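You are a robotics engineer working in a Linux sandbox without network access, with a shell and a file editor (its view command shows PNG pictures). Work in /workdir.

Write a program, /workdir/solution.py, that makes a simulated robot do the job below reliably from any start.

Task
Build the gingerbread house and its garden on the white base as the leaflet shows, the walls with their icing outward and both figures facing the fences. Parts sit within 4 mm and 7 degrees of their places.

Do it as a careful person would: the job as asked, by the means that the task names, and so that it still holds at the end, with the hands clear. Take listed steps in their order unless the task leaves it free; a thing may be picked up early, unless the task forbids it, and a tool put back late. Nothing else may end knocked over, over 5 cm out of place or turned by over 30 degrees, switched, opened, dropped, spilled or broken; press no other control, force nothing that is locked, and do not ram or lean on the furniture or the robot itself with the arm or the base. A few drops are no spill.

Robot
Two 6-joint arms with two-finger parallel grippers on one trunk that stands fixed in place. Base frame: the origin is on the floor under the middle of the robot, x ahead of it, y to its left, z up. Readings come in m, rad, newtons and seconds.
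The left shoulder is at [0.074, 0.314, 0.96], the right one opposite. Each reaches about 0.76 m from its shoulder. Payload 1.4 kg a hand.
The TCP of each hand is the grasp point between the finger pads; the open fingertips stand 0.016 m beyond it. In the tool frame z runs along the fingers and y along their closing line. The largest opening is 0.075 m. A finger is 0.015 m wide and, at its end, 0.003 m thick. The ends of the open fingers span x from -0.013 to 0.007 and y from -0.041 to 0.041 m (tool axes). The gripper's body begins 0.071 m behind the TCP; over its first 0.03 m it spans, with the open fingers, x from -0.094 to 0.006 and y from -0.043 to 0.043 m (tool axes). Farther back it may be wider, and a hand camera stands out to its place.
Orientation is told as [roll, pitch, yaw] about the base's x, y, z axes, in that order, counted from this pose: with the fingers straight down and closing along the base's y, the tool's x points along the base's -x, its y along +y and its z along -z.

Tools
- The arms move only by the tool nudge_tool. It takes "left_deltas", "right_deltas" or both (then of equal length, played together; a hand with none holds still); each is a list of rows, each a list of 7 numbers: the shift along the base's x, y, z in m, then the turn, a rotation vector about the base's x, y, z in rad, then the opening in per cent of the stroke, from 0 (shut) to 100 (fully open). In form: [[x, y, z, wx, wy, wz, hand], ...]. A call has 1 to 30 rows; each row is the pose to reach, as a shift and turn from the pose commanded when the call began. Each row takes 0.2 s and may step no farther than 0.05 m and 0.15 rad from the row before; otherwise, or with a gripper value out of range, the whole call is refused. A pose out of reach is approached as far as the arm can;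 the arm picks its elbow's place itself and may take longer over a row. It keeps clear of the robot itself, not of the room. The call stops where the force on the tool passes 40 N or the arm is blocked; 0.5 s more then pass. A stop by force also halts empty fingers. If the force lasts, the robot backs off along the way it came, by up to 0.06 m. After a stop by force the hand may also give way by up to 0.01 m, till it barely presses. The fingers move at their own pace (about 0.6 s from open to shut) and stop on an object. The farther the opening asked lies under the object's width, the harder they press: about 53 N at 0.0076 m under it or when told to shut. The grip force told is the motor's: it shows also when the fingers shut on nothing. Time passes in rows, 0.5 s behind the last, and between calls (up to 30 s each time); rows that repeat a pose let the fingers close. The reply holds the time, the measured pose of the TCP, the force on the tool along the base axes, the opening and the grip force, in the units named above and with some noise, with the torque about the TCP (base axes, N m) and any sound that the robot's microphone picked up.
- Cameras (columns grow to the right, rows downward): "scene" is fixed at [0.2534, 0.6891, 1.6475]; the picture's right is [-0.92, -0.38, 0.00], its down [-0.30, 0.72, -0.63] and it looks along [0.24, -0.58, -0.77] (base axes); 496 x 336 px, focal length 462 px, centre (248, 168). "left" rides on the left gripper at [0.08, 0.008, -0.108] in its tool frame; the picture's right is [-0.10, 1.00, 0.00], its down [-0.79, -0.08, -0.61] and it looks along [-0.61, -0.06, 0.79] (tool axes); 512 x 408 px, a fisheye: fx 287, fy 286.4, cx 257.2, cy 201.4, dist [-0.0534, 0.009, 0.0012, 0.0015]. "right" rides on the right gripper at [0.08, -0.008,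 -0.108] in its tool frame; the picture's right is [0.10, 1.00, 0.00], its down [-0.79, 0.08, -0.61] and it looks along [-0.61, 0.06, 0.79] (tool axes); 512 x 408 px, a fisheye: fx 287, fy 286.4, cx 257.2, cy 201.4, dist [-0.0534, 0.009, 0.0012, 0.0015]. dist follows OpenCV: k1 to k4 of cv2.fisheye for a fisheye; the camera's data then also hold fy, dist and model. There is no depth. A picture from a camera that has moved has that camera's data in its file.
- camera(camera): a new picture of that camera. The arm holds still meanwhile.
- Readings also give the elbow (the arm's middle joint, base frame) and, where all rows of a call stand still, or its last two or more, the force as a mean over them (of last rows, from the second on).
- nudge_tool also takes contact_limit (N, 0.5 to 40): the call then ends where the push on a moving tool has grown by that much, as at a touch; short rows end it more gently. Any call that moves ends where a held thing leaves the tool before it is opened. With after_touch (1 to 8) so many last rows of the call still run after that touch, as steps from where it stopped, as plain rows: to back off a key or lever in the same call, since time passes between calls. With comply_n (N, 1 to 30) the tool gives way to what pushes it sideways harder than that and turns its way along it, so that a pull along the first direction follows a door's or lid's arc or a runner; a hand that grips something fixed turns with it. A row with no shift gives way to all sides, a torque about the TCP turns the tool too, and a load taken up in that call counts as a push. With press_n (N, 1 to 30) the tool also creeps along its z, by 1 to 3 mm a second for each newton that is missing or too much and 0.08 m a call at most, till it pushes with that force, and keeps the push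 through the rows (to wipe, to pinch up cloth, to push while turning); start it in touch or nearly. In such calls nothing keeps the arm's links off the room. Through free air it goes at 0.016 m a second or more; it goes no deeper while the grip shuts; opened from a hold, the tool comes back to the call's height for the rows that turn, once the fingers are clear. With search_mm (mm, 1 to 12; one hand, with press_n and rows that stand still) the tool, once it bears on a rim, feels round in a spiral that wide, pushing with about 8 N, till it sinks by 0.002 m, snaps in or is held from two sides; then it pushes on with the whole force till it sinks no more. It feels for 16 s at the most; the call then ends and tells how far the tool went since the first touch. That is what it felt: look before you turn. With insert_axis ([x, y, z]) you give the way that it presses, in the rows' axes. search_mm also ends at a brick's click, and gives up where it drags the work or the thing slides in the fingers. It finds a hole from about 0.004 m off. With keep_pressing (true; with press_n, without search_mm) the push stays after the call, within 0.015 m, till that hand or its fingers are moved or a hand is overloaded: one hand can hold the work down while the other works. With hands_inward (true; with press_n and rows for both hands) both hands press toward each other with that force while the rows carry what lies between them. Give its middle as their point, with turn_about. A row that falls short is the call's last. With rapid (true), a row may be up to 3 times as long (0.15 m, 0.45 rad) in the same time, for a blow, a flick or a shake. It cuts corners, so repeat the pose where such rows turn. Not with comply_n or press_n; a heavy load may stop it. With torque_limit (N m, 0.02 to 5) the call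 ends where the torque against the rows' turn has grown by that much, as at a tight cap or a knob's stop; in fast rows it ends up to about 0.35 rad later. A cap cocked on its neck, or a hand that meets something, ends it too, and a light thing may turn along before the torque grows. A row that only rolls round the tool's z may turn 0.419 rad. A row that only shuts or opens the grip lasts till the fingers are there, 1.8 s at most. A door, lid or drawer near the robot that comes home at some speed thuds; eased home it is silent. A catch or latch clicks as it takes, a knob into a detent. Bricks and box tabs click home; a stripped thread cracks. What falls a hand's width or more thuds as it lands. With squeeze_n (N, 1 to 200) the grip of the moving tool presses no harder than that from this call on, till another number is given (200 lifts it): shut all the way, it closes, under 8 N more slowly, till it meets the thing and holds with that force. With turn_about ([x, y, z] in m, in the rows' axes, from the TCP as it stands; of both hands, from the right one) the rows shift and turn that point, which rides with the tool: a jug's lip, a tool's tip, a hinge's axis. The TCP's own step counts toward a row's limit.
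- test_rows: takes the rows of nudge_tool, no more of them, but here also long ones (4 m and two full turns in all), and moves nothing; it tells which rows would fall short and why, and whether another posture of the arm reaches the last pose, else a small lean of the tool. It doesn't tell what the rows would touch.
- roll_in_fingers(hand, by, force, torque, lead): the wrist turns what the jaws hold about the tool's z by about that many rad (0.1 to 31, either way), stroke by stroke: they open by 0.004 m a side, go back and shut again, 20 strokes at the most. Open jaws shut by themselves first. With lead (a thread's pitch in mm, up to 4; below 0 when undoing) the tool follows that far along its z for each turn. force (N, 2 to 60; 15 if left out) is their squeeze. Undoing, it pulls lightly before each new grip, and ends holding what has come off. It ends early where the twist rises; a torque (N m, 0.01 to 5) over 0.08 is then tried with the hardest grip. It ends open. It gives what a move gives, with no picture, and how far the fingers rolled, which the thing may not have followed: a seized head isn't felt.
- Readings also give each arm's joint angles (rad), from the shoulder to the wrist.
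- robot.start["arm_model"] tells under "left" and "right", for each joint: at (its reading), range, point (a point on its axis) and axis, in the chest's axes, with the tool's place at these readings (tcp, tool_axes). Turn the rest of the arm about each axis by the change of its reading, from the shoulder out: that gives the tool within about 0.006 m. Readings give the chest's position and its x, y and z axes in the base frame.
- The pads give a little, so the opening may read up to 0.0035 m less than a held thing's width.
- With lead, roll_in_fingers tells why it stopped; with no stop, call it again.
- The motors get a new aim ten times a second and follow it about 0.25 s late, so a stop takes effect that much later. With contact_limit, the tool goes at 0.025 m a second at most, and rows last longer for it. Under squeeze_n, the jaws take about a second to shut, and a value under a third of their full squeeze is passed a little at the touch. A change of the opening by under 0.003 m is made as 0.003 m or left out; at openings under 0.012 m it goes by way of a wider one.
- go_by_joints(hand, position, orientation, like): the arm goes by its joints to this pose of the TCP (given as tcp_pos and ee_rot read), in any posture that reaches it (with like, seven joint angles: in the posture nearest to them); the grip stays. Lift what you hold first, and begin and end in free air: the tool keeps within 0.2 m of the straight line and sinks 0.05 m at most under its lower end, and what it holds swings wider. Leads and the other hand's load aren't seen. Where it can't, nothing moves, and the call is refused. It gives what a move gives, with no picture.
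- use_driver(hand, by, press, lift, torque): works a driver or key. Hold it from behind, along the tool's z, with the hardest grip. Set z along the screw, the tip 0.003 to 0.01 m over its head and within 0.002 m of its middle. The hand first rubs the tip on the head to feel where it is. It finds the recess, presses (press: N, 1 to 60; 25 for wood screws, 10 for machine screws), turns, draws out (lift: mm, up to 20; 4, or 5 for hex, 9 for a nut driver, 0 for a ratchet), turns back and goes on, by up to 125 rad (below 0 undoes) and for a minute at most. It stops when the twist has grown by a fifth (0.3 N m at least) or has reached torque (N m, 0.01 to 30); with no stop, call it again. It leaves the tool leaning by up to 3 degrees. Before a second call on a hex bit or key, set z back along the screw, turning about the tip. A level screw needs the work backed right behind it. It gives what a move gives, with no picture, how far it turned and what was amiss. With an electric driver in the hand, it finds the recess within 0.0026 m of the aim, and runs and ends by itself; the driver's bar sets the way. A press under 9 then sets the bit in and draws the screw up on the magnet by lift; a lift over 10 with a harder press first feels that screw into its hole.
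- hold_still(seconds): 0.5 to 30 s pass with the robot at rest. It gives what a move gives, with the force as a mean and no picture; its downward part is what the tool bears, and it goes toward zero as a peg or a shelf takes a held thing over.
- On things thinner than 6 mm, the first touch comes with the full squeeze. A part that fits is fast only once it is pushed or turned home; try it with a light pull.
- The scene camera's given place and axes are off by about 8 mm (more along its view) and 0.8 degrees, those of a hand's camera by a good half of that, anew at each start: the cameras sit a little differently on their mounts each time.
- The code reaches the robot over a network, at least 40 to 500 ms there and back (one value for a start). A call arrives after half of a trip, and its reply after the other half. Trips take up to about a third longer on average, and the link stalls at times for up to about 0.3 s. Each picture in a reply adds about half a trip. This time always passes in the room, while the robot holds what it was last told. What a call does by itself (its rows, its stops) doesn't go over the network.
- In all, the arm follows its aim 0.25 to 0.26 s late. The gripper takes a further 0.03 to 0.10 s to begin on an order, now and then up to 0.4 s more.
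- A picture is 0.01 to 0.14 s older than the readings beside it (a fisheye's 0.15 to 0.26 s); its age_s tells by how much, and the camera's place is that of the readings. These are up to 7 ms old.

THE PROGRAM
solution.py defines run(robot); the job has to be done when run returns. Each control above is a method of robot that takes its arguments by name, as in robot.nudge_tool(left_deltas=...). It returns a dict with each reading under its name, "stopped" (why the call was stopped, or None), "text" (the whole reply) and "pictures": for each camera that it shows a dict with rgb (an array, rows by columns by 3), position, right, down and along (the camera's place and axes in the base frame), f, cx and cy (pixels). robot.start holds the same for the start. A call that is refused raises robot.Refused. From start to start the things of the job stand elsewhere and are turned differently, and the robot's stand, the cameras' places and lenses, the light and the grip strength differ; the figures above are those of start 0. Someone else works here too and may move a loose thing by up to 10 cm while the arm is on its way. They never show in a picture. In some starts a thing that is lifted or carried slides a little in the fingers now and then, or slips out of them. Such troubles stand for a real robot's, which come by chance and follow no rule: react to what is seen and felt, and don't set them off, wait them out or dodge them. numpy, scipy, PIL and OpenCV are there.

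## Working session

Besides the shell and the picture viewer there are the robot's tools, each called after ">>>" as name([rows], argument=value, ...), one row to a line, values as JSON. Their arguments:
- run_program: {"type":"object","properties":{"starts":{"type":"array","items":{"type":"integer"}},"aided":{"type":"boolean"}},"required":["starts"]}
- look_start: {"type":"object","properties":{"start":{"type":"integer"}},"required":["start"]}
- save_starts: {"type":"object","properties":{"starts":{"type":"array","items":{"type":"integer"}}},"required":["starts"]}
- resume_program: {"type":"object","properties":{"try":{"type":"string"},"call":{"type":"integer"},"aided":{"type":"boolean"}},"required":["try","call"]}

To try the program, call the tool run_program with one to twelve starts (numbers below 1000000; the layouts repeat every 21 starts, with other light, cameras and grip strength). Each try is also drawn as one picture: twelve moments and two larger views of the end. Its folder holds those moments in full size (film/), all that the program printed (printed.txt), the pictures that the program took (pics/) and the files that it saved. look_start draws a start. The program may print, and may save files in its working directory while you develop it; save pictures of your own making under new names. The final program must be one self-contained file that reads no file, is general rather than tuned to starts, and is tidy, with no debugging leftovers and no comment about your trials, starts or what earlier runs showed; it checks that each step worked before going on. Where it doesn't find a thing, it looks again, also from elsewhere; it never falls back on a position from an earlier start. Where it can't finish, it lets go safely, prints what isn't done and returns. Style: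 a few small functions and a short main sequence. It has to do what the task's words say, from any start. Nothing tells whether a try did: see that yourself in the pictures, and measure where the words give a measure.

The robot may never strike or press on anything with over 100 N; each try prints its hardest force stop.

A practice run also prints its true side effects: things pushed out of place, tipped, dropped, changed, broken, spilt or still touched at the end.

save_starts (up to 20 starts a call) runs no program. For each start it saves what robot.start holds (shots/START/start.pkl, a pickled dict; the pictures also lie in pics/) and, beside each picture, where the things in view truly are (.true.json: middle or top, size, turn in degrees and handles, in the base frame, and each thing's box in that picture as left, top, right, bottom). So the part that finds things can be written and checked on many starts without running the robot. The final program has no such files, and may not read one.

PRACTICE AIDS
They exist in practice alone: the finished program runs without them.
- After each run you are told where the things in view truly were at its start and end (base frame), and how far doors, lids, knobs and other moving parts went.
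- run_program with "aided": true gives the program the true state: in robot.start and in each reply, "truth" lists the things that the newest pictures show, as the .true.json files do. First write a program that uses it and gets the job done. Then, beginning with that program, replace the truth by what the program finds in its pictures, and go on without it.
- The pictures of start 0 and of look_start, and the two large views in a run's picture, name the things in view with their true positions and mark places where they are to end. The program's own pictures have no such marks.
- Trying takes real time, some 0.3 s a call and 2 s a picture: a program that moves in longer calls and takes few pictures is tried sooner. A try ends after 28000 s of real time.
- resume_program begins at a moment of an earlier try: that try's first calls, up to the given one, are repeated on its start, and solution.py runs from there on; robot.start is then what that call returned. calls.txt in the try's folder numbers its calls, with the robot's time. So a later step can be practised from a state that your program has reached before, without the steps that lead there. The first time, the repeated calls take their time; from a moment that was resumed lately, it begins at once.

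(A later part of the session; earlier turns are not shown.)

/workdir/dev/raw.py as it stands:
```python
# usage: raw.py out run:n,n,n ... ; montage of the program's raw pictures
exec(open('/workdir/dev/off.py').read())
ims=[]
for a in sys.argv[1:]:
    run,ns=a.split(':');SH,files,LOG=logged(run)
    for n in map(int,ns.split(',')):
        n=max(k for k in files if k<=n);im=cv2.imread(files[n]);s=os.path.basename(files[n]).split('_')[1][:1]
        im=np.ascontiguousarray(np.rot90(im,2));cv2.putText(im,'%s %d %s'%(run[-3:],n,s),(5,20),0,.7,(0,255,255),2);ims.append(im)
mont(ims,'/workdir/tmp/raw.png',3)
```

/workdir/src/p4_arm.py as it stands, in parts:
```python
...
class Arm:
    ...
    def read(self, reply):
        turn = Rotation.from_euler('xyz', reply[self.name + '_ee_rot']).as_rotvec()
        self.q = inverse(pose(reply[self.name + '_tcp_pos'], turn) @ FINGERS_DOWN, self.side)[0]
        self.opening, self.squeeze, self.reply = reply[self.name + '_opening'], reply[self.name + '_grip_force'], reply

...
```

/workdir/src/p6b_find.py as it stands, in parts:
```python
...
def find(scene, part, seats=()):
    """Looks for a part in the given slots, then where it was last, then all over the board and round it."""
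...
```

```bash
cd /workdir; grep -v "look" runs/043_start285/out.txt | cut -c1-150 | awk 'NR<=44'; echo; grep -c guess runs/043_start285/out.txt; cat shots/12/*true.json 2>/dev/null | python3 -c "
import sys,re
t=sys.stdin.read()
i=t.find('chimney');print(t[i-50:i+400])"; ls shots/12 shots/12/pics 2>/dev/null
```

```text
[25] CHECKPOINT calibrated real 84 cpu 9 clock 73
[29]   guess 0.96 [ -22.5 -248.6   -0.7] [ 0.3 -0.2 89.9] | est-true [10.4  9.5 -0.7] yaw 0.7 tilt 0/0
[33]   guess 0.84 [ 136.1 -303.9    0.3] [-0.1  0.  -4.2] | est-true [11.8 11.7  0.3] yaw 0.6 tilt 0/0
[37]   guess 0.00 [188.2 -38.  -12. ] [-0.   0.  -0.9] | est-true [ 20.8 110.3   7. ] yaw 7.0 tilt 0/90
[37]   guess 0.05 [188.3 -37.8 -12. ] [ 0.   0.  89.1] | est-true [ 21.  110.5   7. ] yaw 7.0 tilt 0/90
[37]   guess 0.12 [102.1 -57.3  21.9] [-0.  -0.  89.7] | est-true [-65.   89.8  40.9] yaw 7.6 tilt 0/90
[37]   guess 0.10 [105.4 -56.2  22. ] [-0.  -0.  -1.1] | est-true [-61.7  90.9  41. ] yaw 6.7 tilt 0/90
[37]   guess 0.00 [188.  -38.2 -12. ] [ 0.  -0.  44.1] | est-true [ 20.6 110.2   7. ] yaw -38.0 tilt 0/90
[37]   guess 0.12 [ 192.6 -153.6  -11.9] [ 0.   0.1 -1.8] | est-true [27.  -5.1  7.1] yaw 6.1 tilt 0/90
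[37]   guess 0.00 [188.1 -38.2 -12. ] [  0.   -0.  134.2] | est-true [ 20.7 110.2   7. ] yaw -38.0 tilt 0/90
[37]   guess 0.04 [100.1 -56.8  22. ] [ -0.   -0.  134.1] | est-true [-67.   90.3  41. ] yaw -38.1 tilt 0/90
[41]   guess 0.09 [ 141.8 -170.6   13. ] [-68.8  69.6  68.8] | est-true [-23.6  -3.   12. ] yaw -39.9 tilt 90/90
[41]   guess 0.12 [ 165.3 -162.2    1. ] [-90.   53.   90.1] | est-true [-10.2   3.2   0. ] yaw 15.0 tilt 90/90
[41]   guess 0.06 [ 163.8 -144.4   15. ] [ 69.2 -69.5 -69.5] | est-true [-22.    3.4  14. ] yaw 7.6 tilt 90/90
[41]   guess 0.11 [ 150.1 -157.4    3.1] [   0.5 -127.1 -127. ] | est-true [-15.9  10.4   2. ] yaw 8.4 tilt 90/90
[41]   guess 0.13 [ 169.4 -156.2    3. ] [  41.6 -101.  -101. ] | est-true [-10.5   5.9   2. ] yaw -37.3 tilt 90/90
[41]   guess 0.25 [ 168.7 -154.3   13. ] [-119.2   15.9  119.2] | est-true [-16.3  -1.3  12. ] yaw 31.9 tilt 90/90
[41]   guess 0.13 [ 171.6 -154.8   13.1] [ 62.1 -79.4 -79.4] | est-true [-13.5  -2.2  12.1] yaw -6.0 tilt 90/90
[41]   guess 0.21 [ 131.2 -144.9   13. ] [ 11.2  89.5 -11.2] | est-true [-15.1  -2.   12. ] yaw 29.0 tilt 90/90
[41]   guess 0.11 [ 129.9 -143.7   13. ] [75.8 57.9 57.9] | est-true [-16.5  -1.1  12. ] yaw -7.4 tilt 90/90
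[45]   guess 0.19 [  41.1 -201.5   15. ] [90.   1.2  1.2] | est-true [-122.9  -75.3   14. ] yaw 9.4 tilt 90/90
[45]   guess 0.14 [  39.2 -299.8   15. ] [   2.  -126.4 -126.4] | est-true [-125.1 -133.7   14. ] yaw 9.7 tilt 90/90
[45]   guess 0.04 [  43.4 -257.4   15. ] [90.  -2.9 -2.9] | est-true [-121.7 -131.2   14. ] yaw 4.2 tilt 90/90
[45]   guess 0.12 [  38.9 -244.3   15. ] [   0.6 -127.  -127.1] | est-true [-125.8  -78.1   14. ] yaw 8.4 tilt 90/90
[45]   guess 0.07 [ -20.5 -245.1   -0. ] [-0.  -0.  -0.5] | est-true [-184.7  -99.8   19. ] yaw 7.3 tilt 0/90
[45]   guess 0.11 [  36.6 -305.9   13. ] [-66.2  71.2  66.2] | est-true [-125.5 -139.9   12. ] yaw 1.4 tilt 90/90
[45]   guess 0.03 [  38.8 -264.    13. ] [ 69.   69.4 -69. ] | est-true [-124.7 -137.8   12. ] yaw -34.4 tilt 90/90
[45]   guess 0.12 [  40.6 -279.2   39.9] [-179.9    6.5    0. ] | est-true [-123.1 -133.    18.9] yaw 3.7 tilt 180/90
[45]   guess 0.08 [  37.9 -197.7   15. ] [ 70.2 -68.6  70.2] | est-true [-126.3  -71.6   14. ] yaw 35.4 tilt 90/90
[45]   guess 0.07 [  39.8 -245.1   15. ] [-90.    2.7  -2.6] | est-true [-123.6  -79.    14. ] yaw 4.5 tilt 90/90
[45]   guess 0.03 [  39.3 -239.8   15. ] [-67.5  70.4  67.5] | est-true [-124.5  -73.7   14. ] yaw 2.2 tilt 90/90
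[49]   guess 0.12 [ 93.2 136.4  22. ] [-0.   0.  -0.2] | est-true [-76.8 283.3  41. ] yaw 7.7 tilt 0/90
[49]   guess 0.07 [ 89.3 145.1  22. ] [-0.   0.  88.9] | est-true [-80.8 291.9  41. ] yaw 6.7 tilt 0/90
[49]   guess 0.06 [ 92.9 137.5  22. ] [ -0.    0.  134.4] | est-true [-77.1 284.4  41. ] yaw -37.7 tilt 0/90
[49]   guess 0.05 [ 92.5 137.5  22. ] [ 0.   0.  43.5] | est-true [-77.6 284.4  41. ] yaw -38.6 tilt 0/90
[53]   guess 0.13 [  41.6 -190.1   15. ] [90. -2. -2.] | est-true [-124.1  -63.9   14. ] yaw 5.3 tilt 90/90
[53]   guess 0.11 [  37.2 -234.3   15. ] [  2.  126.4 126.4] | est-true [-126.9  -68.2   14. ] yaw 6.1 tilt 90/90
[53]   guess 0.13 [  39.3 -296.4   15. ] [  0.4 127.1 127.1] | est-true [-124.4 -130.3   14. ] yaw 7.6 tilt 90/90
[53]   guess 0.05 [  41.4 -258.    15. ] [90.  -0.2 -0.2] | est-true [-122.4 -131.8   14. ] yaw 7.6 tilt 90/90
[53]   guess 0.08 [  43.8 -227.3   14.9] [90.   2.7  2.7] | est-true [-119.2 -101.    13.9] yaw 11.3 tilt 90/90
[53]   guess 0.14 [  40.4 -261.1   15. ] [  3.1 125.9 125.9] | est-true [-123.  -95.   14.] yaw 5.1 tilt 90/90
[53]   guess 0.03 [ -23.5 -207.1   -0. ] [-0.   0.  -1.5] | est-true [-188.3  -62.    19. ] yaw 6.3 tilt 0/90
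[53]   guess 0.14 [ -20.  -237.7   -0. ] [ 0.   0.  -0.7] | est-true [-184.3  -92.5   19. ] yaw 7.2 tilt 0/90
[59]   guess 0.11 [ 156.2 -140.5    3. ] [ 15.2 119.6 119.6] | est-true [-5.  26.8  2. ] yaw -6.6 tilt 90/90

239

shots/12:
pics
start.pkl

shots/12/pics:
000_left.json
000_left.png
000_left.true.json
000_right.json
000_right.png
000_right.true.json
000_scene.json
000_scene.png
000_scene.true.json
```

```bash
cd /workdir; awk '$1=="guess"||$2=="guess"{ if ($3>0.2) print }' runs/043_start285/out.txt | cut -c1-150; python3 dev/raw.py 043_285:35,37,39,41,57,59; grep -n camera runs/043_start285/calls.txt | head -20 | tr '\n' ';'
```

```text
[29]   guess 0.96 [ -22.5 -248.6   -0.7] [ 0.3 -0.2 89.9] | est-true [10.4  9.5 -0.7] yaw 0.7 tilt 0/0
[33]   guess 0.84 [ 136.1 -303.9    0.3] [-0.1  0.  -4.2] | est-true [11.8 11.7  0.3] yaw 0.6 tilt 0/0
[41]   guess 0.25 [ 168.7 -154.3   13. ] [-119.2   15.9  119.2] | est-true [-16.3  -1.3  12. ] yaw 31.9 tilt 90/90
[41]   guess 0.21 [ 131.2 -144.9   13. ] [ 11.2  89.5 -11.2] | est-true [-15.1  -2.   12. ] yaw 29.0 tilt 90/90
[59]   guess 0.36 [ 149.  -131.1    3.1] [70.  68.1 68.1] | est-true [ 3.1 16.4  2.1] yaw 6.2 tilt 90/90
[59]   guess 0.21 [  23.2 -157.    15. ] [90.  -0.8 -0.9] | est-true [-142.5  -31.1   14. ] yaw 6.8 tilt 90/90
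[59]   guess 0.54 [ 153.4 -130.7    3.2] [124.9  -5.  125. ] | est-true [ 7.4 15.9  2.2] yaw 13.0 tilt 90/90
[59]   guess 0.30 [ 188.1 -133.3    3.1] [-71.2 -66.2  66.2] | est-true [ 2.2 16.2  2.1] yaw 3.7 tilt 90/90
[59]   guess 0.32 [ 189.6 -133.5    3.1] [-125.6    3.8  125.5] | est-true [ 3.7 15.8  2.1] yaw -24.5 tilt 90/90
[73]   guess 0.23 [-60.6 242.7  25.2] [90.  -0.2 -0.2] | est-true [-231.9  367.2   24.2] yaw 7.7 tilt 90/90
[73]   guess 0.22 [-60.9 239.1  25.4] [ 69.3 -69.2  69.4] | est-true [-232.1  363.6   24.5] yaw 9.4 tilt 90/90
[73]   guess 0.27 [-61.5 202.9  25. ] [-90.    3.5  -3.5] | est-true [-231.2  367.5   24. ] yaw 3.4 tilt 90/90
[73]   guess 0.23 [-60.5 203.6  25.2] [-69.5  69.3  69.4] | est-true [-231.8  368.2   24.1] yaw 7.7 tilt 90/90
[82]   guess 0.27 [   8.7 -305.5   15. ] [  0.1 127.2 127.3] | est-true [-154.9 -139.8   14. ] yaw 7.8 tilt 90/90
[95]   guess 0.23 [ -2.  -82.8  37.1] [90.  -0.7 -0.7] | est-true [-168.7   42.7   36.1] yaw 7.0 tilt 90/90
[95]   guess 0.24 [   0.8 -119.9   35. ] [-69.   69.4  69. ] | est-true [-165.5   45.6   34. ] yaw -25.1 tilt 90/90
[100]   guess 0.24 [  18.3 -198.8   15.1] [90.   0.6  0.6] | est-true [-146.1  -73.    14.1] yaw 8.6 tilt 90/90
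[110]   guess 0.25 [   6.5 -207.9   14.9] [90.   0.8  0.7] | est-true [-157.6  -82.3   13.9] yaw 8.8 tilt 90/90
[118]   guess 0.25 [   0.5 -190.    15.1] [90.  -0.9 -0.9] | est-true [-164.6  -64.5   14.1] yaw 6.7 tilt 90/90
[118]   guess 0.21 [   1.3 -188.5   15.2] [ 68.4 -69.8  68.4] | est-true [-163.9  -62.9   14.2] yaw 5.1 tilt 90/90
[132]   guess 0.22 [ 151.5 -122.8    3.1] [69.7 68.6 68.6] | est-true [ 5.4 25.   2.1] yaw 7.0 tilt 90/90
[132]   guess 0.23 [ 185.2 -127.6    3.2] [ 61.9 -79.7 -79.7] | est-true [-0.3 25.4  2.2] yaw -6.5 tilt 90/90
[132]   guess 0.24 [ 183.7 -131.3    3.3] [-13.1 -89.3 -13.1] | est-true [-1.5 22.4  2.3] yaw -4.1 tilt 90/90
[132]   guess 0.28 [ 146.9 -121.4    3.4] [ 10.6  89.5 -10.6] | est-true [ 0.3 21.9  2.4] yaw 36.2 tilt 90/90
[151]   guess 0.21 [  -8.5 -166.7   15. ] [90.  -0.9 -0.9] | est-true [-174.   -41.2   14. ] yaw 6.7 tilt 90/90
[161]   guess 0.30 [ 192.2 -104.7    1. ] [-126.6    1.5  126.6] | est-true [ 5.9 43.9 -0. ] yaw 0.8 tilt 90/90
[161]   guess 0.38 [ 194.3 -104.4    1. ] [ 68.  -71.2 -71.2] | est-true [ 7.9 44.7 -0. ] yaw 5.2 tilt 90/90
[161]   guess 0.22 [ 152.2 -102.3    0.9] [70.4 67.4 67.5] | est-true [ 5.8 44.9 -0.1] yaw 5.4 tilt 90/90
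4:4 9.1 s camera;6:6 12.7 s camera;9:9 22.9 s camera;11:11 29.5 s camera;13:13 34.8 s camera;15:15 38.9 s camera;18:18 52.5 s camera;20:20 57.8 s camera;22:22 62.6 s camera;25:25 72.9 s camera;27:27 76.7 s camera;29:29 80.8 s camera;31:31 86.1 s camera;33:33 90.2 s camera;35:35 95.4 s camera;37:37 100.0 s camera;39:39 110.4 s camera;41:41 116.7 s camera;43:43 129.8 s camera;45:45 133.5 s camera;
```

View /workdir/tmp/raw.png

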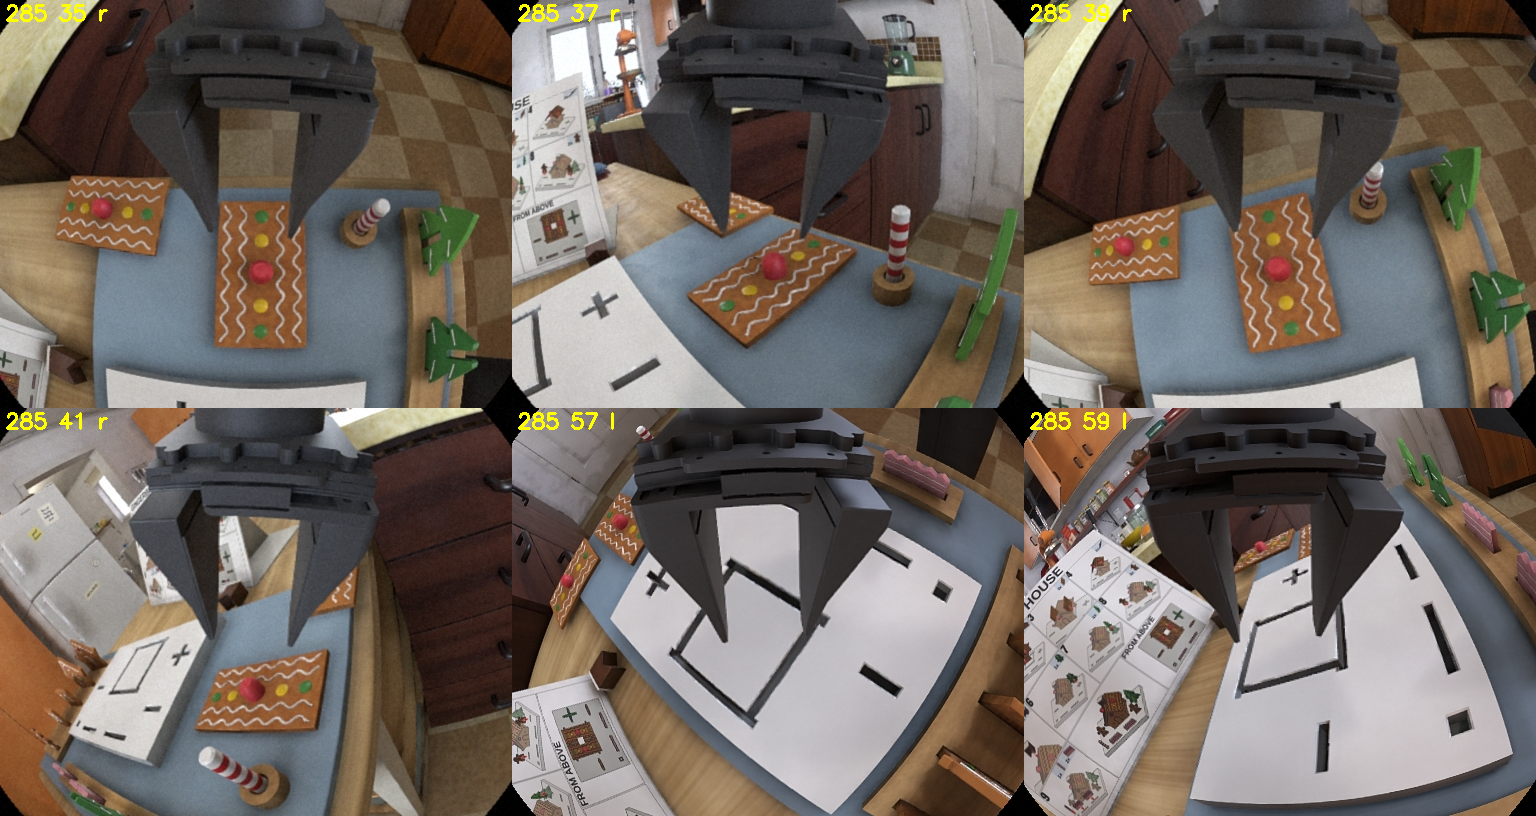

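```bash
cd /workdir; awk '/^\[(5[5-9]|6[0-9])\]/' runs/043_start285/out.txt | cut -c1-150 | head -40; python3 dev/raw.py 043_285:61,63,65,130,132,161; grep -i -A8 chimney shots/12/pics/000_scene.true.json | head -30 | tr -d ' \n'
```

```text
[57]   look [604 607] [342 363]  
[59]   look [615 717] [ 75 176]  
[59]   guess 0.11 [ 156.2 -140.5    3. ] [ 15.2 119.6 119.6] | est-true [-5.  26.8  2. ] yaw -6.6 tilt 90/90
[59]   guess 0.36 [ 149.  -131.1    3.1] [70.  68.1 68.1] | est-true [ 3.1 16.4  2.1] yaw 6.2 tilt 90/90
[59]   guess 0.00 [ 42.6 212.8  25. ] [  1.  126.8 126.8] | est-true [-128.6  378.9   24. ] yaw 7.0 tilt 90/90
[59]   guess 0.11 [ 162.6 -136.6    3. ] [  29.1 -110.7 -110.7] | est-true [-13.4  28.6   2. ] yaw 37.3 tilt 90/90
[59]   guess 0.18 [ 177.4 -113.6    3.1] [ 67.8 -71.5 -71.5] | est-true [-8.8 35.3  2.1] yaw 4.9 tilt 90/90
[59]   guess 0.21 [  23.2 -157.    15. ] [90.  -0.8 -0.9] | est-true [-142.5  -31.1   14. ] yaw 6.8 tilt 90/90
[59]   guess 0.54 [ 153.4 -130.7    3.2] [124.9  -5.  125. ] | est-true [ 7.4 15.9  2.2] yaw 13.0 tilt 90/90
[59]   guess 0.30 [ 188.1 -133.3    3.1] [-71.2 -66.2  66.2] | est-true [ 2.2 16.2  2.1] yaw 3.7 tilt 90/90
[59]   guess 0.32 [ 189.6 -133.5    3.1] [-125.6    3.8  125.5] | est-true [ 3.7 15.8  2.1] yaw -24.5 tilt 90/90
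[62]   look [327 327] [195 231]  
[64]   look [197 274] [135 156]  
[64]   guess 0.04 [  45.6 -239.8   15. ] [90.  -1.  -1.1] | est-true [-118.9 -113.6   14. ] yaw 6.5 tilt 90/90
[64]   guess 0.16 [  45.5 -202.7   14.9] [90.  -0.1 -0.1] | est-true [-119.1  -76.4   14. ] yaw 7.8 tilt 90/90
[64]   guess 0.03 [ -18.7 -223.8    0. ] [ 0.  -0.   0.2] | est-true [-183.2  -78.5   19. ] yaw 8.1 tilt 0/90
[64]   guess 0.08 [  42.2 -242.8   15. ] [  3.4 125.7 125.7] | est-true [-121.3  -76.7   14. ] yaw 4.8 tilt 90/90
[64]   guess 0.10 [  42.6 -271.7   15. ] [   1.1 -126.8 -126.8] | est-true [-121.9 -105.5   14. ] yaw 8.8 tilt 90/90
[64]   guess 0.03 [ -19.  -228.5    0. ] [-0.  -0.  44.9] | est-true [-183.5  -83.3   19. ] yaw -37.2 tilt 0/90
[64]   guess 0.07 [  38.2 -243.5   13. ] [ 67.   70.7 -66.9] | est-true [-124.7 -117.4   12. ] yaw -42.5 tilt 90/90
[64]   guess 0.04 [ -20.  -222.4    0. ] [ 0.   0.  88.1] | est-true [-184.6  -77.1   19. ] yaw 6.0 tilt 0/90
[64]   guess 0.10 [  46.7 -201.9   14.9] [ 69.1 -69.4  69.1] | est-true [-118.   -75.7   13.9] yaw -40.1 tilt 90/90
[64]   guess 0.09 [  46.6 -245.6   14.9] [-90.  -2.   2.] | est-true [-118.8  -79.4   13.9] yaw 10.4 tilt 90/90
[64]   guess 0.12 [  42.1 -243.    15. ] [-70.9  68.3  70.9] | est-true [-123.2  -76.8   14. ] yaw 31.0 tilt 90/90
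[67]   look [381 435] [306 365]  
[69]   look [83 91] [442 577]  
[69]   guess 0.10 [110.2 345.  -12. ] [-0.   0.  86.6] | est-true [-63.  492.1   7. ] yaw 4.5 tilt 0/90
[69]   guess 0.16 [110.2 344.5 -12. ] [-0.   0.  -2.9] | est-true [-63.  491.7   7. ] yaw 5.0 tilt 0/90
[69]   guess 0.09 [107.9 338.2 -11.9] [  0.    0.  135.8] | est-true [-65.2 485.3   7.1] yaw -36.4 tilt 0/90
[69]   guess 0.16 [109.9 346.1 -12. ] [-0.   0.  85.9] | est-true [-63.3 493.2   7. ] yaw 3.8 tilt 0/90
[69]   guess 0.05 [110.3 345.1  28. ] [179.9  -5.1  -0. ] | est-true [-62.8 492.2   7. ] yaw 4.6 tilt 180/90
[69]   guess 0.05 [110.2 343.9  28. ] [ 124.8 -129.7    0. ] | est-true [-63.  491.1   7. ] yaw 5.7 tilt 180/90
{"time_s":0.0,"things":[{"name":"gingerbreadgable","centre":[0.635,0.195,0.807],"size":[0.143,0.007,0.11],"yaw":-90.0,"tilt":0,"foot_top_z":[0.752,0.862],"box":[186,235,194,299]},{"name":"gingerbreadwall","centre":[0.525,0.195,0.784],"size":[0.091,0.007,0.064],"yaw":-90.0,"tilt":0,"foot_top_z":[0.752,0.816],"box":[243,240,249,293]},{"name":"gingerbreadroofpanel","centre":[0.537,-0.298,0.764],"size":[0.076,0.13,0.024],"yaw":0.0,"tilt":0,"foot_top_z":[0.752,0.776],"box":[217,140,245,166]},{"name":"gingerbreadfigure","centre":[0.41,0.237,0.787],"size":[0.05,0.007,0.07],"yaw":-90.0,"tilt":0,"foot_top_z":[0.752,0.822],"box":[302,265,311,295]},{"name":"waferfence","centre":[0.38,0.005,0.772],"size":[0.066,0.007,0.04],"yaw":-90.0,"tilt":0,"foot_top_z":[0.752,0.792],"box":[297,197,306,222]},{"name":"gingerbreadgable","centre":[0.58,0.195,0.807],"size":[0.143,0.007,0.11],"yaw":-90.0,"tilt":0,"foot_top_z":[0.752,0.862],"box":[215,233,221,297]},{"name":"gingerbreadwall","centre":[0.47,0.195,0.784],"size":[0.091,0.007,0.064],"yaw":-90.0,"tilt":0,"foot_top_z":[0.752,0.816],"box":[269,239,278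,292]},{"name":"gingerbreadroofpanel","centre":[0.695,-0.353,0.764],"size":[0.076,0.13,0.024],"yaw":-94.0,"tilt":0,"foot_top_z":[0.752,0.776],"box":[153,137,200,152]},{"name":"gingerbreadfigure","centre":[0.41,0.153,0.787],"size":[0.05,0.007,0.07],"yaw":-90.0,"tilt":0,"foot_top_z":[0.752,0.822],"box":[296,235,303,264]},{"name":"waferfence","centre":[0.38,-0.105,0.772],"size":[0.066,0.007,0.04],"yaw":-90.0,"tilt":0,"foot_top_z":[0.752,0.792],"box":[291,171,298,194]},{"name":"chocolatechimney","centre":[0.734,-0.185,0.753],"size":[0.03,0.026,0.04],"yaw":-97.0,"tilt":90,"foot_top_z":[0.74,0.766],"box":[150,170,168,185]},{"name":"forkedtreehalf","centre":[0.38,-0.215,0.792],"size":[0.066,0.007,0.08],"yaw":-90.0,"tilt":0,"foot_top_z":[0.752,0.832],"box":[285,140,291,168]},{"name":"pointedtreehalf","centre":[0.38,-0.318,0.799],"size":[0.066,0.007,0.094],"yaw":-90.0,"tilt":0,"foot_top_z":[0.752,0.846],"box":[281,120,286,149]},{"name":"peppermintstick","centre":[0.45,-0.335,0.787],"size":[0.012,0.012,0.07],"yaw":-90.0,"tilt":0,"foot_top_z":[0.752,0.822],"box":[257,125,261,143]},{"name":"pastryboard","centre":[0.52,-0.05,0.754],"size":[0.66,0.36,0.028],"yaw":-90.0,"tilt":0,"foot_top_z":[0.74,0.768],"box":[155,138,345,321]},{"name":"groovedhousebase","centre":[0.56,-0.05,0.763],"size":[0.3,0.22,0.022],"yaw":-90.0,"tilt":0,"foot_top_z":[0.752,0.774],"box":[176,164,277,249]}]}
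```

View /workdir/tmp/raw.png

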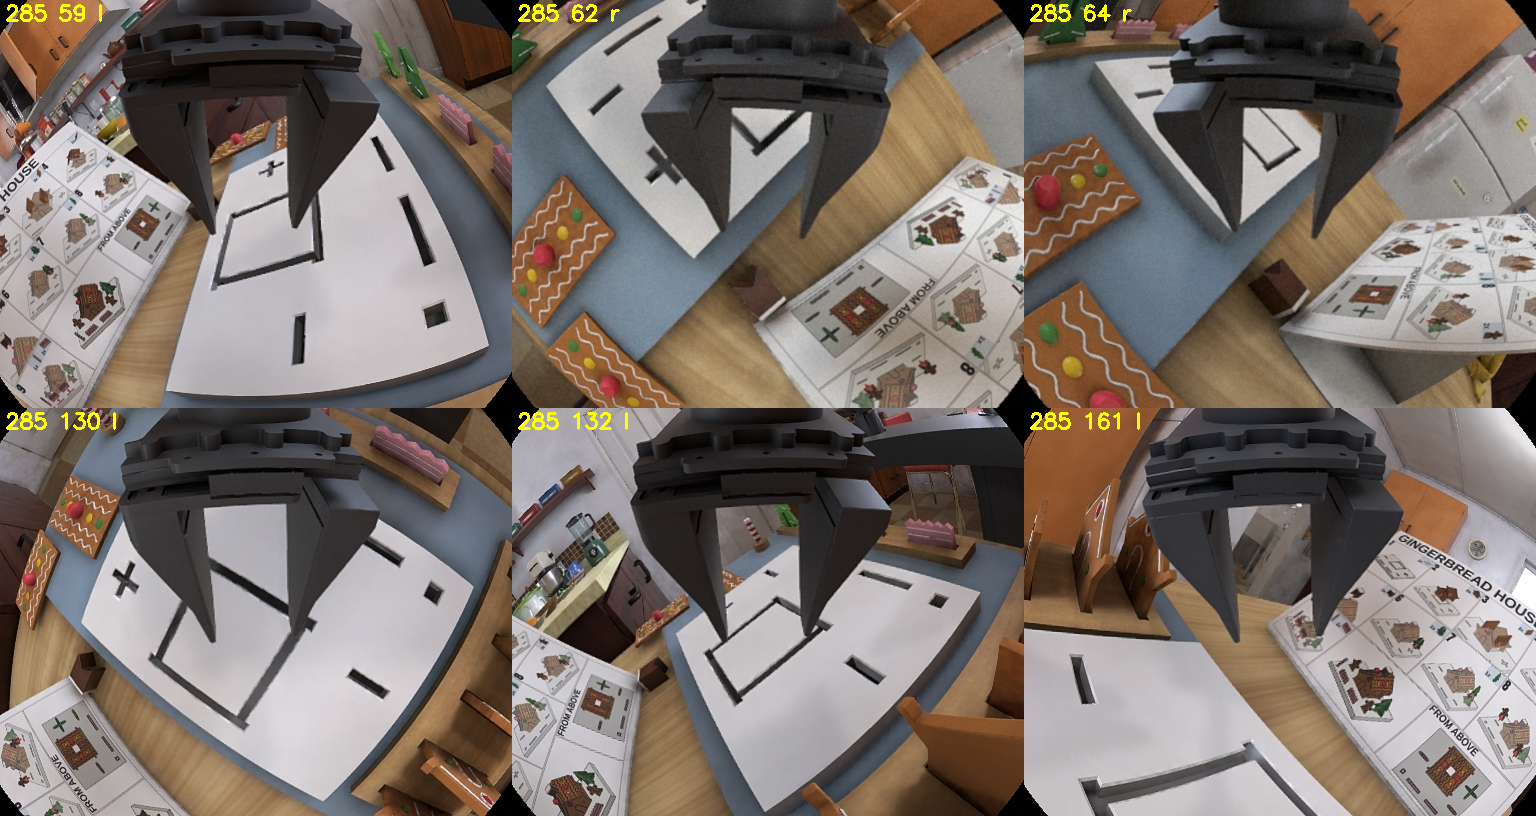

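```bash
cd /workdir; grep -H "MISHAP\|NOT DONE" runs/0{3[6-9],4[0-3]}_*/out.txt | sed 's/runs\///; s/\/out.txt//' | grep -v shifted | cut -c1-130 | tail -50; ls runs | sed 's/_.*//' | uniq -c | tail -22 | tr '\n' ' '; cat dev/mk.sh; ls dev; cat dev/ed.py
```

```text
036_start219:[433] MISHAP the wall does not go into its place
036_start223:[112] MISHAP the gable is lost
036_start223:[244] MISHAP the gable does not go into its place
036_start224:[357] MISHAP the chimney does not go into its place
036_start229:[95] MISHAP the gable is lost
038_start215:[39] NOT DONE the base is out of reach
038_start223:[40] NOT DONE the base is out of reach
038_start226:[147] MISHAP the gable does not go into its place
039_start215:[448] MISHAP the chimney is lost
039_start215:[465] MISHAP the chimney is lost
039_start215:[474] MISHAP the chimney is lost
039_start215:[483] MISHAP the chimney is lost
039_start219:[406] MISHAP the wall is lost
039_start219:[566] NOT DONE the wall was not found
039_start226:[396] NOT DONE the roof is out of reach
040_start233:[599] MISHAP the fence does not go into its place
040_start233:[681] MISHAP the fence does not go into its place
040_start233:[776] MISHAP the fence does not go into its place
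040_start236:[176] MISHAP the wall is lost
040_start236:[188] NOT DONE the wall is out of reach
040_start241:[183] MISHAP the gable does not go into its place
040_start241:[595] MISHAP the roof does not go into its place
040_start243:[259] MISHAP the gable does not go into its place
040_start243:[362] MISHAP the gable does not go into its place
040_start243:[460] MISHAP the gable does not go into its place
040_start243:[526] MISHAP the gable is lost
040_start243:[543] NOT DONE no arm can bring the gable to its place
040_start246:[248] MISHAP the wall is lost
040_start246:[374] NOT DONE the wall is out of reach
040_start247:[147] MISHAP the gable is lost
040_start247:[664] MISHAP the forked tree does not go into its place
040_start247:[773] MISHAP the right arm was stopped: stopped in row 4 (right hand): the force on the tool passed its limit at 40 N
040_start247:[773] NOT DONE no arm can bring the forked tree to its place
040_start249:[151] MISHAP the wall is lost
042_start254:[266] MISHAP the wall does not go into its place
042_start254:[333] MISHAP the wall does not go into its place
042_start256:[727] NOT DONE the chimney was not found
042_start257:[482] MISHAP the chimney is lost
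042_start261:[286] MISHAP the wall does not go into its place
042_start261:[286] NOT DONE no arm can bring the wall to its place
042_start262:[215] MISHAP the wall does not go into its place
042_start262:[319] MISHAP the wall does not go into its place
042_start262:[319] NOT DONE no arm can bring the wall to its place
042_start265:[189] NOT DONE no arm can bring the wall to its place
042_start267:[342] NOT DONE the chimney is out of reach
042_start269:[516] MISHAP the pointed tree is lost
042_start269:[641] NOT DONE the pointed tree was not found
043_start273:[492] NOT DONE no arm can bring the pointed tree to its place
043_start285:[171] NOT DONE the chimney was not found
043_start291:[355] MISHAP the roof is lost
      1 022       1 023       3 024       1 025       5 026       3 027       3 028       3 029       4 030       6 031       2 032       3 033       1 034       1 035      10 036       4 037      10 038       4 039      12 040       1 041      12 042      12 043 #!/bin/bash
# usage: dev/mk.sh main.py  -> solution.py = sources + harness + main
cd /workdir; (echo "import os; os.environ['OMP_NUM_THREADS']=os.environ['OPENBLAS_NUM_THREADS']='1'"; cat src/p*.py; echo; echo 'cv2.setNumThreads(1)'; cat dev/harness.py "$1") > solution.py; python3 -c "import ast;ast.parse(open('/workdir/solution.py').read())"
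__pycache__
aims.py
base.py
calls.py
ctl0.py
ctl1.py
dots.py
ed.py
edgeres.py
face.py
g1.py
g2.py
harness.py
herr.py
holds.py
kin.py
legs.py
lg.py
lib0.py
m1.py
m2.py
m3.py
m4.py
m5.py
m6.py
m7.py
m8.py
mk.sh
mont.py
off.py
ov.py
pair.py
pl.py
puts.py
raw.py
refit.py
show.py
sum.py
tex.py
vis0.py
x1.py
def sub(f,a,b):
    f='/workdir/src/'+[x for x in __import__('os').listdir('/workdir/src') if x.startswith(f)][0]
    s=open(f).read();assert s.count(a)==1,(f,a,s.count(a));open(f,'w').write(s.replace(a,b))
def cut(f,a,b,new):
    f='/workdir/src/'+[x for x in __import__('os').listdir('/workdir/src') if x.startswith(f)][0]
    s=open(f).read();i=s.index(a);j=s.index(b,i) if b else len(s);open(f,'w').write(s[:i]+new+s[j:])
```

```bash
cd /workdir; for x in 036_223:112 036_229:95 039_215:448 039_219:406 040_236:176 040_243:526 040_246:248 040_247:147 040_249:151 042_257:482 042_269:516 043_291:355; do r=${x%%:*}; n=${x##*:}; echo "== $x"; grep -v "look" runs/${r/_/_start}/out.txt | grep -B3 -A1 "^\[$n\] MISHAP" | cut -c1-130; done; cat dev/harness.py | head -70
```

```text
== 036_223:112
[102]   home [-4.1  2.1 12.6] [-0.1  0.9 -0.1] 
[107]   placed 0.04 off 0.67 [ 0.1 -0.2 -3. ] [ 0.1 -2.9 -0.1] | est-true [18.9 18.8 34.9] yaw 14.8 tilt 3/90
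[112]   placed 0.06 off 3.59 [1.5 2.9 7.9] [  2.2 -15.4  -0.2] | est-true [30.7 18.4 43.8] yaw 14.3 tilt 16/90
[112] MISHAP the gable is lost
[117]   in slot 0.03 [0.6 0.5 0.5] [-0.1  5.7  0.2] | est-true [-55.9  10.    0.2] yaw 2.8 tilt 6/0
== 036_229:95
[89] STOPPED stopped in row 12 (left hand): the held thing left the tool; the commanded pose is now the measured one
[94]   hold 0.02 0.20 1.4 N [-2.6 14.5 -2.1] [3.2 3.  2.6] | est-true [ -6.5 -19.    1.7] yaw 0.3 tilt 3/6
[94]   hover [-17.4  18.4  13.8] [1.5 2.7 2.9] 
[95] MISHAP the gable is lost
[102]   in slot 0.12 [-1.3  1.2  0.7] [-0.1  1.5 -1. ] | est-true [-45.2   5.8  -1.3] yaw -5.7 tilt 2/36
== 039_215:448
[443] CHECKPOINT put real 1465 cpu 263 clock 1163
[443] chimney [ 0.  0. 25.] r c3.4 tilt 48 camdn lean 0/0 open 50/50 to [35.  0.]
[448]   rest 0.18 [ 0.9  1.4 -0.5] [0.2 0.5 0.7] | est-true [-4.8 -8.4 -0.5] yaw -0.9 tilt 1/0
[448] MISHAP the chimney is lost
[453]   guess 0.69 [-119.5 -128.9   22.3] [ 0.1 -0.8 30.1] | est-true [-2.7 -8.9  0.3] yaw 0.2 tilt 1/0
== 039_219:406
[404]   hold 0.73 3.9 N [ -0.5 -11.9   4.5] [-9.5 -0.2  0.1] | est-true [10.4  1.8 -0.4] yaw 2.6 tilt 6/6
[404]   down [ 0.4  1.  10.8] [-2.1 -0.  -0.6] 
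[406] STOPPED stopped in row 4 (right hand): the held thing left the tool; the commanded pose is now the measured one
[406] MISHAP the wall is lost
[413]   in slot 0.14 [-4.5 -1.2  3.1] [0.3 5.3 0.1] | est-true [-77.2 197.2 -16. ] yaw -25.2 tilt 5/30
== 040_236:176
[175] MISHAP the wall has shifted in the fingers
[175] CHECKPOINT put real 1013 cpu 84 clock 466
[175] wall [  1. -35.  52.] l c19.8 tilt 50 camdn lean 0/0 open 26/26 to [-44. -80.]
[176] MISHAP the wall is lost
[184]   guess 0.72 [  41.  -104.    24.1] [  8.  -89.3   7.9] | est-true [ 1.9 -3.1 -0.9] yaw -8.5 tilt 90/90
== 040_243:526
[516]   home [  1.6 -11.6   7.5] [-1.8 -1.8 -0.6] 
[520]   placed 0.14 off 0.95 [-0.2 -2.7 -3. ] [ 1.2 -0.1 -0.3] | est-true [  1.6 -22.2 -13. ] yaw 1.1 tilt 1/13
[526]   placed 0.11 off 2.08 [1.9 7.6 7. ] [8.8 3.5 1.4] | est-true [  8.7 -20.1  -3.7] yaw 2.9 tilt 10/13
[526] MISHAP the gable is lost
[532]   in slot 0.15 [-0.3 -5.3 -0.6] [ 0.8  6.6 -0.8] | est-true [  9.1 -25.4 -11. ] yaw 0.6 tilt 7/13
== 040_246:248
[235]   home [1.3 3.3 5.2] [ 0.8 -0.2  0.1] 
[242]   placed 0.14 off 0.52 [ 0.1  1.7 -2.6] [-0.3  1.6 -0.1] | est-true [-12.   -0.4 -15.6] yaw 24.3 tilt 2/90
[248]   placed 0.10 off 0.88 [-0.3 -1.8  0.9] [-0.   5.8 -0.1] | est-true [ -8.5   1.9 -12.3] yaw 24.3 tilt 6/90
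[248] MISHAP the wall is lost
[253]   in slot 0.09 [0.4 1.8 0.5] [-0.1 -4.4  0.4] | est-true [53.   1.6  0.4] yaw 0.7 tilt 4/0
== 040_247:147
[142]   cage [ 4.1 -1.9 -1.9] [0.2 0.1 0.4] 
[144] STOPPED stopped in row 1 (left hand): the held thing left the tool; the commanded pose is now the measured one
[145]   pinch 41.8 > 7.3 mm 0.6 N 2.8 s  
[147] MISHAP the gable is lost
[152]   in slot 0.44 [ 0.5 -0.6 -0.3] [ 0.7 -0.9  1. ] | est-true [-11.3   7.7  -0.3] yaw 3.2 tilt 1/8
== 040_249:151
[149]   cage [-0.7  1.1 -0.8] [-0.1 -0.2  0.3] 
[150]   pinch 27.1 > 6.6 mm 3.8 N 1.0 s  
[151] STOPPED stopped in row 6 (left hand): the held thing left the tool; the commanded pose is now the measured one
[151] MISHAP the wall is lost
[157]   in slot 0.74 [-0.3 -0.9  0.2] [ 0.  -0.6  0.5] | est-true [-2.1 -3.   0.2] yaw -0.7 tilt 1/0
== 042_257:482
[476] CHECKPOINT put real 2009 cpu 217 clock 1195
[476] chimney [ 0.  0. 25.] r c3.5 tilt 48 camdn lean 0/0 open 50/50 to [35.  0.]
[482]   rest 0.24 [-0.1  0.3  0.2] [0.1 0.6 0.3] | est-true [-7.4 -5.8  0.2] yaw -0.7 tilt 1/0
[482] MISHAP the chimney is lost
[491]   guess 0.77 [-120.1 -130.2   22. ] [ 0.1 -0.3 28. ] | est-true [-5.4 -5.2 -0. ] yaw -1.5 tilt 0/0
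== 042_269:516
[514]   hold 0.42 0.50 8.3 N [-0.9 -5.2  3.1] [-0.2  0.2 -0. ] | est-true [-10.2  -1.8   1.8] yaw 3.5 tilt 9/11
[514]   stance 0.0 > 0.0 lean 0.0
[515] STOPPED stopped in row 13 (right hand): the held thing left the tool; the commanded pose is now the measured one
[516] MISHAP the pointed tree is lost
[524]   in slot 0.09 [ 0.5 -1.  -0. ] [-0.   2.4  0.2] | est-true [ 19.9 -17.2  17.7] yaw -19.6 tilt 2/103
== 043_291:355
[352]   cage [ 0.1 -0.8 -0.7] [-0.1  0.3 -0.1] 
[353]   pinch 40.0 > 18.7 mm 3.9 N 1.1 s  
[354] STOPPED stopped in row 6 (right hand): the held thing left the tool; the commanded pose is now the measured one
[355] MISHAP the roof is lost
[361]   guess 0.95 [  81.7 -250.2   -0.1] [ 0.3  0.2 93.5] | est-true [ -6.5 -11.3  -0.1] yaw -1.0 tilt 0/0
# dev harness: appended to the sources; logs, checkpoints, overlays
import pickle,time,sys,os,traceback,json
np.set_printoptions(precision=1,suppress=True,linewidth=220)
class Spy:
    def __init__(s,robot,n=0): s.robot=robot;s.start=robot.start;s.Refused=robot.Refused;s.n=n;s.truth={};s.truths=[];s.log=[]
    def __getattr__(s,k):
        f=getattr(s.robot,k)
        def g(**kw):
            s.n+=1;r=f(**kw)
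            if k=='camera': s.truth=r.get('truth');s.truths.append(s.truth)
            else: s.log.append((s.n,kw,{a:b for a,b in r.items() if a not in('pictures','truth')}))
            if r.get('stopped'): say('STOPPED',r['stopped'])
            return r
        return g
OUT=None;SPY=None;T0=time.time()
def say(*a):
    print('[%d]'%SPY.n,*a,file=OUT,flush=True)
def six(t): return '%s %s'%(t[:3,3]*1e3,rotvec(t)/DEG)
NAMES={'roof':'roof panel','forked tree':'forked','pointed tree':'pointed'}
def note(tag,t=None,part=None):
    e=''
    if part is not None:
        P=outline_points(part.faces);c=at(part.pose,(P.min(0)+P.max(0))/2);tr=truth(NAMES.get(part.name,part.name),c)
        if tr: e='| est-true %s yaw %.1f tilt %.0f/%s'%((c-tr['centre'])*1e3,(np.degrees(np.arctan2(part.pose[1,0],part.pose[0,0]))-tr['yaw']+45)%90-45,np.degrees(np.arccos(min(1,part.pose[2,2]))),tr['tilt'])
    say(' ',tag,six(t) if t is not None else '',e)
def truth(name,near):
    tr=SPY.truth;tr=tr.get('things',tr) if isinstance(tr,dict) else tr
    c=[t for t in tr or [] if name in t['name']]
    return min(c,key=lambda t:np.linalg.norm(np.array(t['centre'])-near)) if c else None
def strip(scene):
    for a in scene.arms: a.robot=None;a.reply={k:v for k,v in a.reply.items() if k not in('pictures','truth')}
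class Pk(pickle.Pickler):
    def persistent_id(s,o):
        if isinstance(o,type) and o.__name__ in('Arm','Scene','Seat','Body','View','Face') and globals().get(o.__name__) is o: return 'c'+o.__name__
        if isinstance(o,Spy): return 'spy'
        if isinstance(o,list):
            for k,v in dict(SHAPES,board=BOARD,base=BASE,table=TABLE).items():
                if o is v: return 'f'+k
class Un(pickle.Unpickler):
    def persistent_load(s,p): return SPY if p=='spy' else globals()[p[1:]] if p[0]=='c' else dict(SHAPES,board=BOARD,base=BASE,table=TABLE)[p[1:]]
def checkpoint(scene,tag):
    for a in scene.arms: a.reply={k:v for k,v in a.reply.items() if k not in('pictures','truth')}
    with open('ck_%d.pkl'%SPY.n,'wb') as f: Pk(f).dump(scene)
    say('CHECKPOINT',tag,'real %.0f cpu %.0f clock %.0f'%(time.time()-T0,time.process_time(),max(a.reply['clock'] for a in scene.arms)))
def restore(f):
    scene=Un(open(f,'rb')).load()
    for b in scene.parts+[scene.board,scene.base]: b.points=outline_points(b.faces);b.mishaps=getattr(b,'mishaps',0);b.foot=b.points[b.points[:,2]<1*MM]
    for a in scene.arms:
        if not hasattr(a,'friction'): a.friction,a.droop=np.array([5, 15, 10, 9, 9.5, 8]) * 1e-3, np.array([0, -3.5, -6, 0, 0, 0]) * 1e-3
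    return scene
SHOTS=[]
_fit=fit
def fit(views,bodies,masks,freedoms,reaches=(14,4)):
    r=_fit(views,bodies,masks,freedoms,reaches)
    for v in views:
        if not hasattr(v,'n'): v.n=SPY.n
        SHOTS.append((v.n,v.pose.copy(),[(b.name,b.pose.copy()) for b in bodies+masks],[m.pose.copy() for m in v.masks],{b.name:a for b,a in r[1].items() if b.name in('base','board')}))
    return r
def begin(robot,n=0):
    global OUT,SPY
    OUT=open('out.txt','w');SPY=Spy(robot,n);return SPY
def finish():
    pickle.dump((SHOTS,SPY.log),open('log.pkl','wb'));say('END real %.0f cpu %.0f'%(time.time()-T0,time.process_time()))
def desc(l):
    if l.source is None: l=l._replace(source=l.target)
    g=l.grip;return str((at(g,Z*PAD)*1e3).round())+' %s c%.1f tilt%3d cam%s lean %d/%d open %d/%d to %s'%(l.arm.name[0],l.cost,np.degrees(np.arccos(np.clip(-g[2,2],-1,1))),'dn' if g[2,0]<0 else 'up',round(l.source.lean/DEG),round(l.target.lean/DEG),l.source.opening/MM,l.target.opening/MM,(l.target.seat.place[:2,3]*1e3).round())
def score(robot):
    # true errors of the parts against the base, from the newest truths
    robot.camera(camera='scene');L=[t.get('things',t) if isinstance(t,dict) else t for t in SPY.truths[::-1] if t]
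    b=next((x for t in L for x in t if 'house base' in x['name']),None)
```

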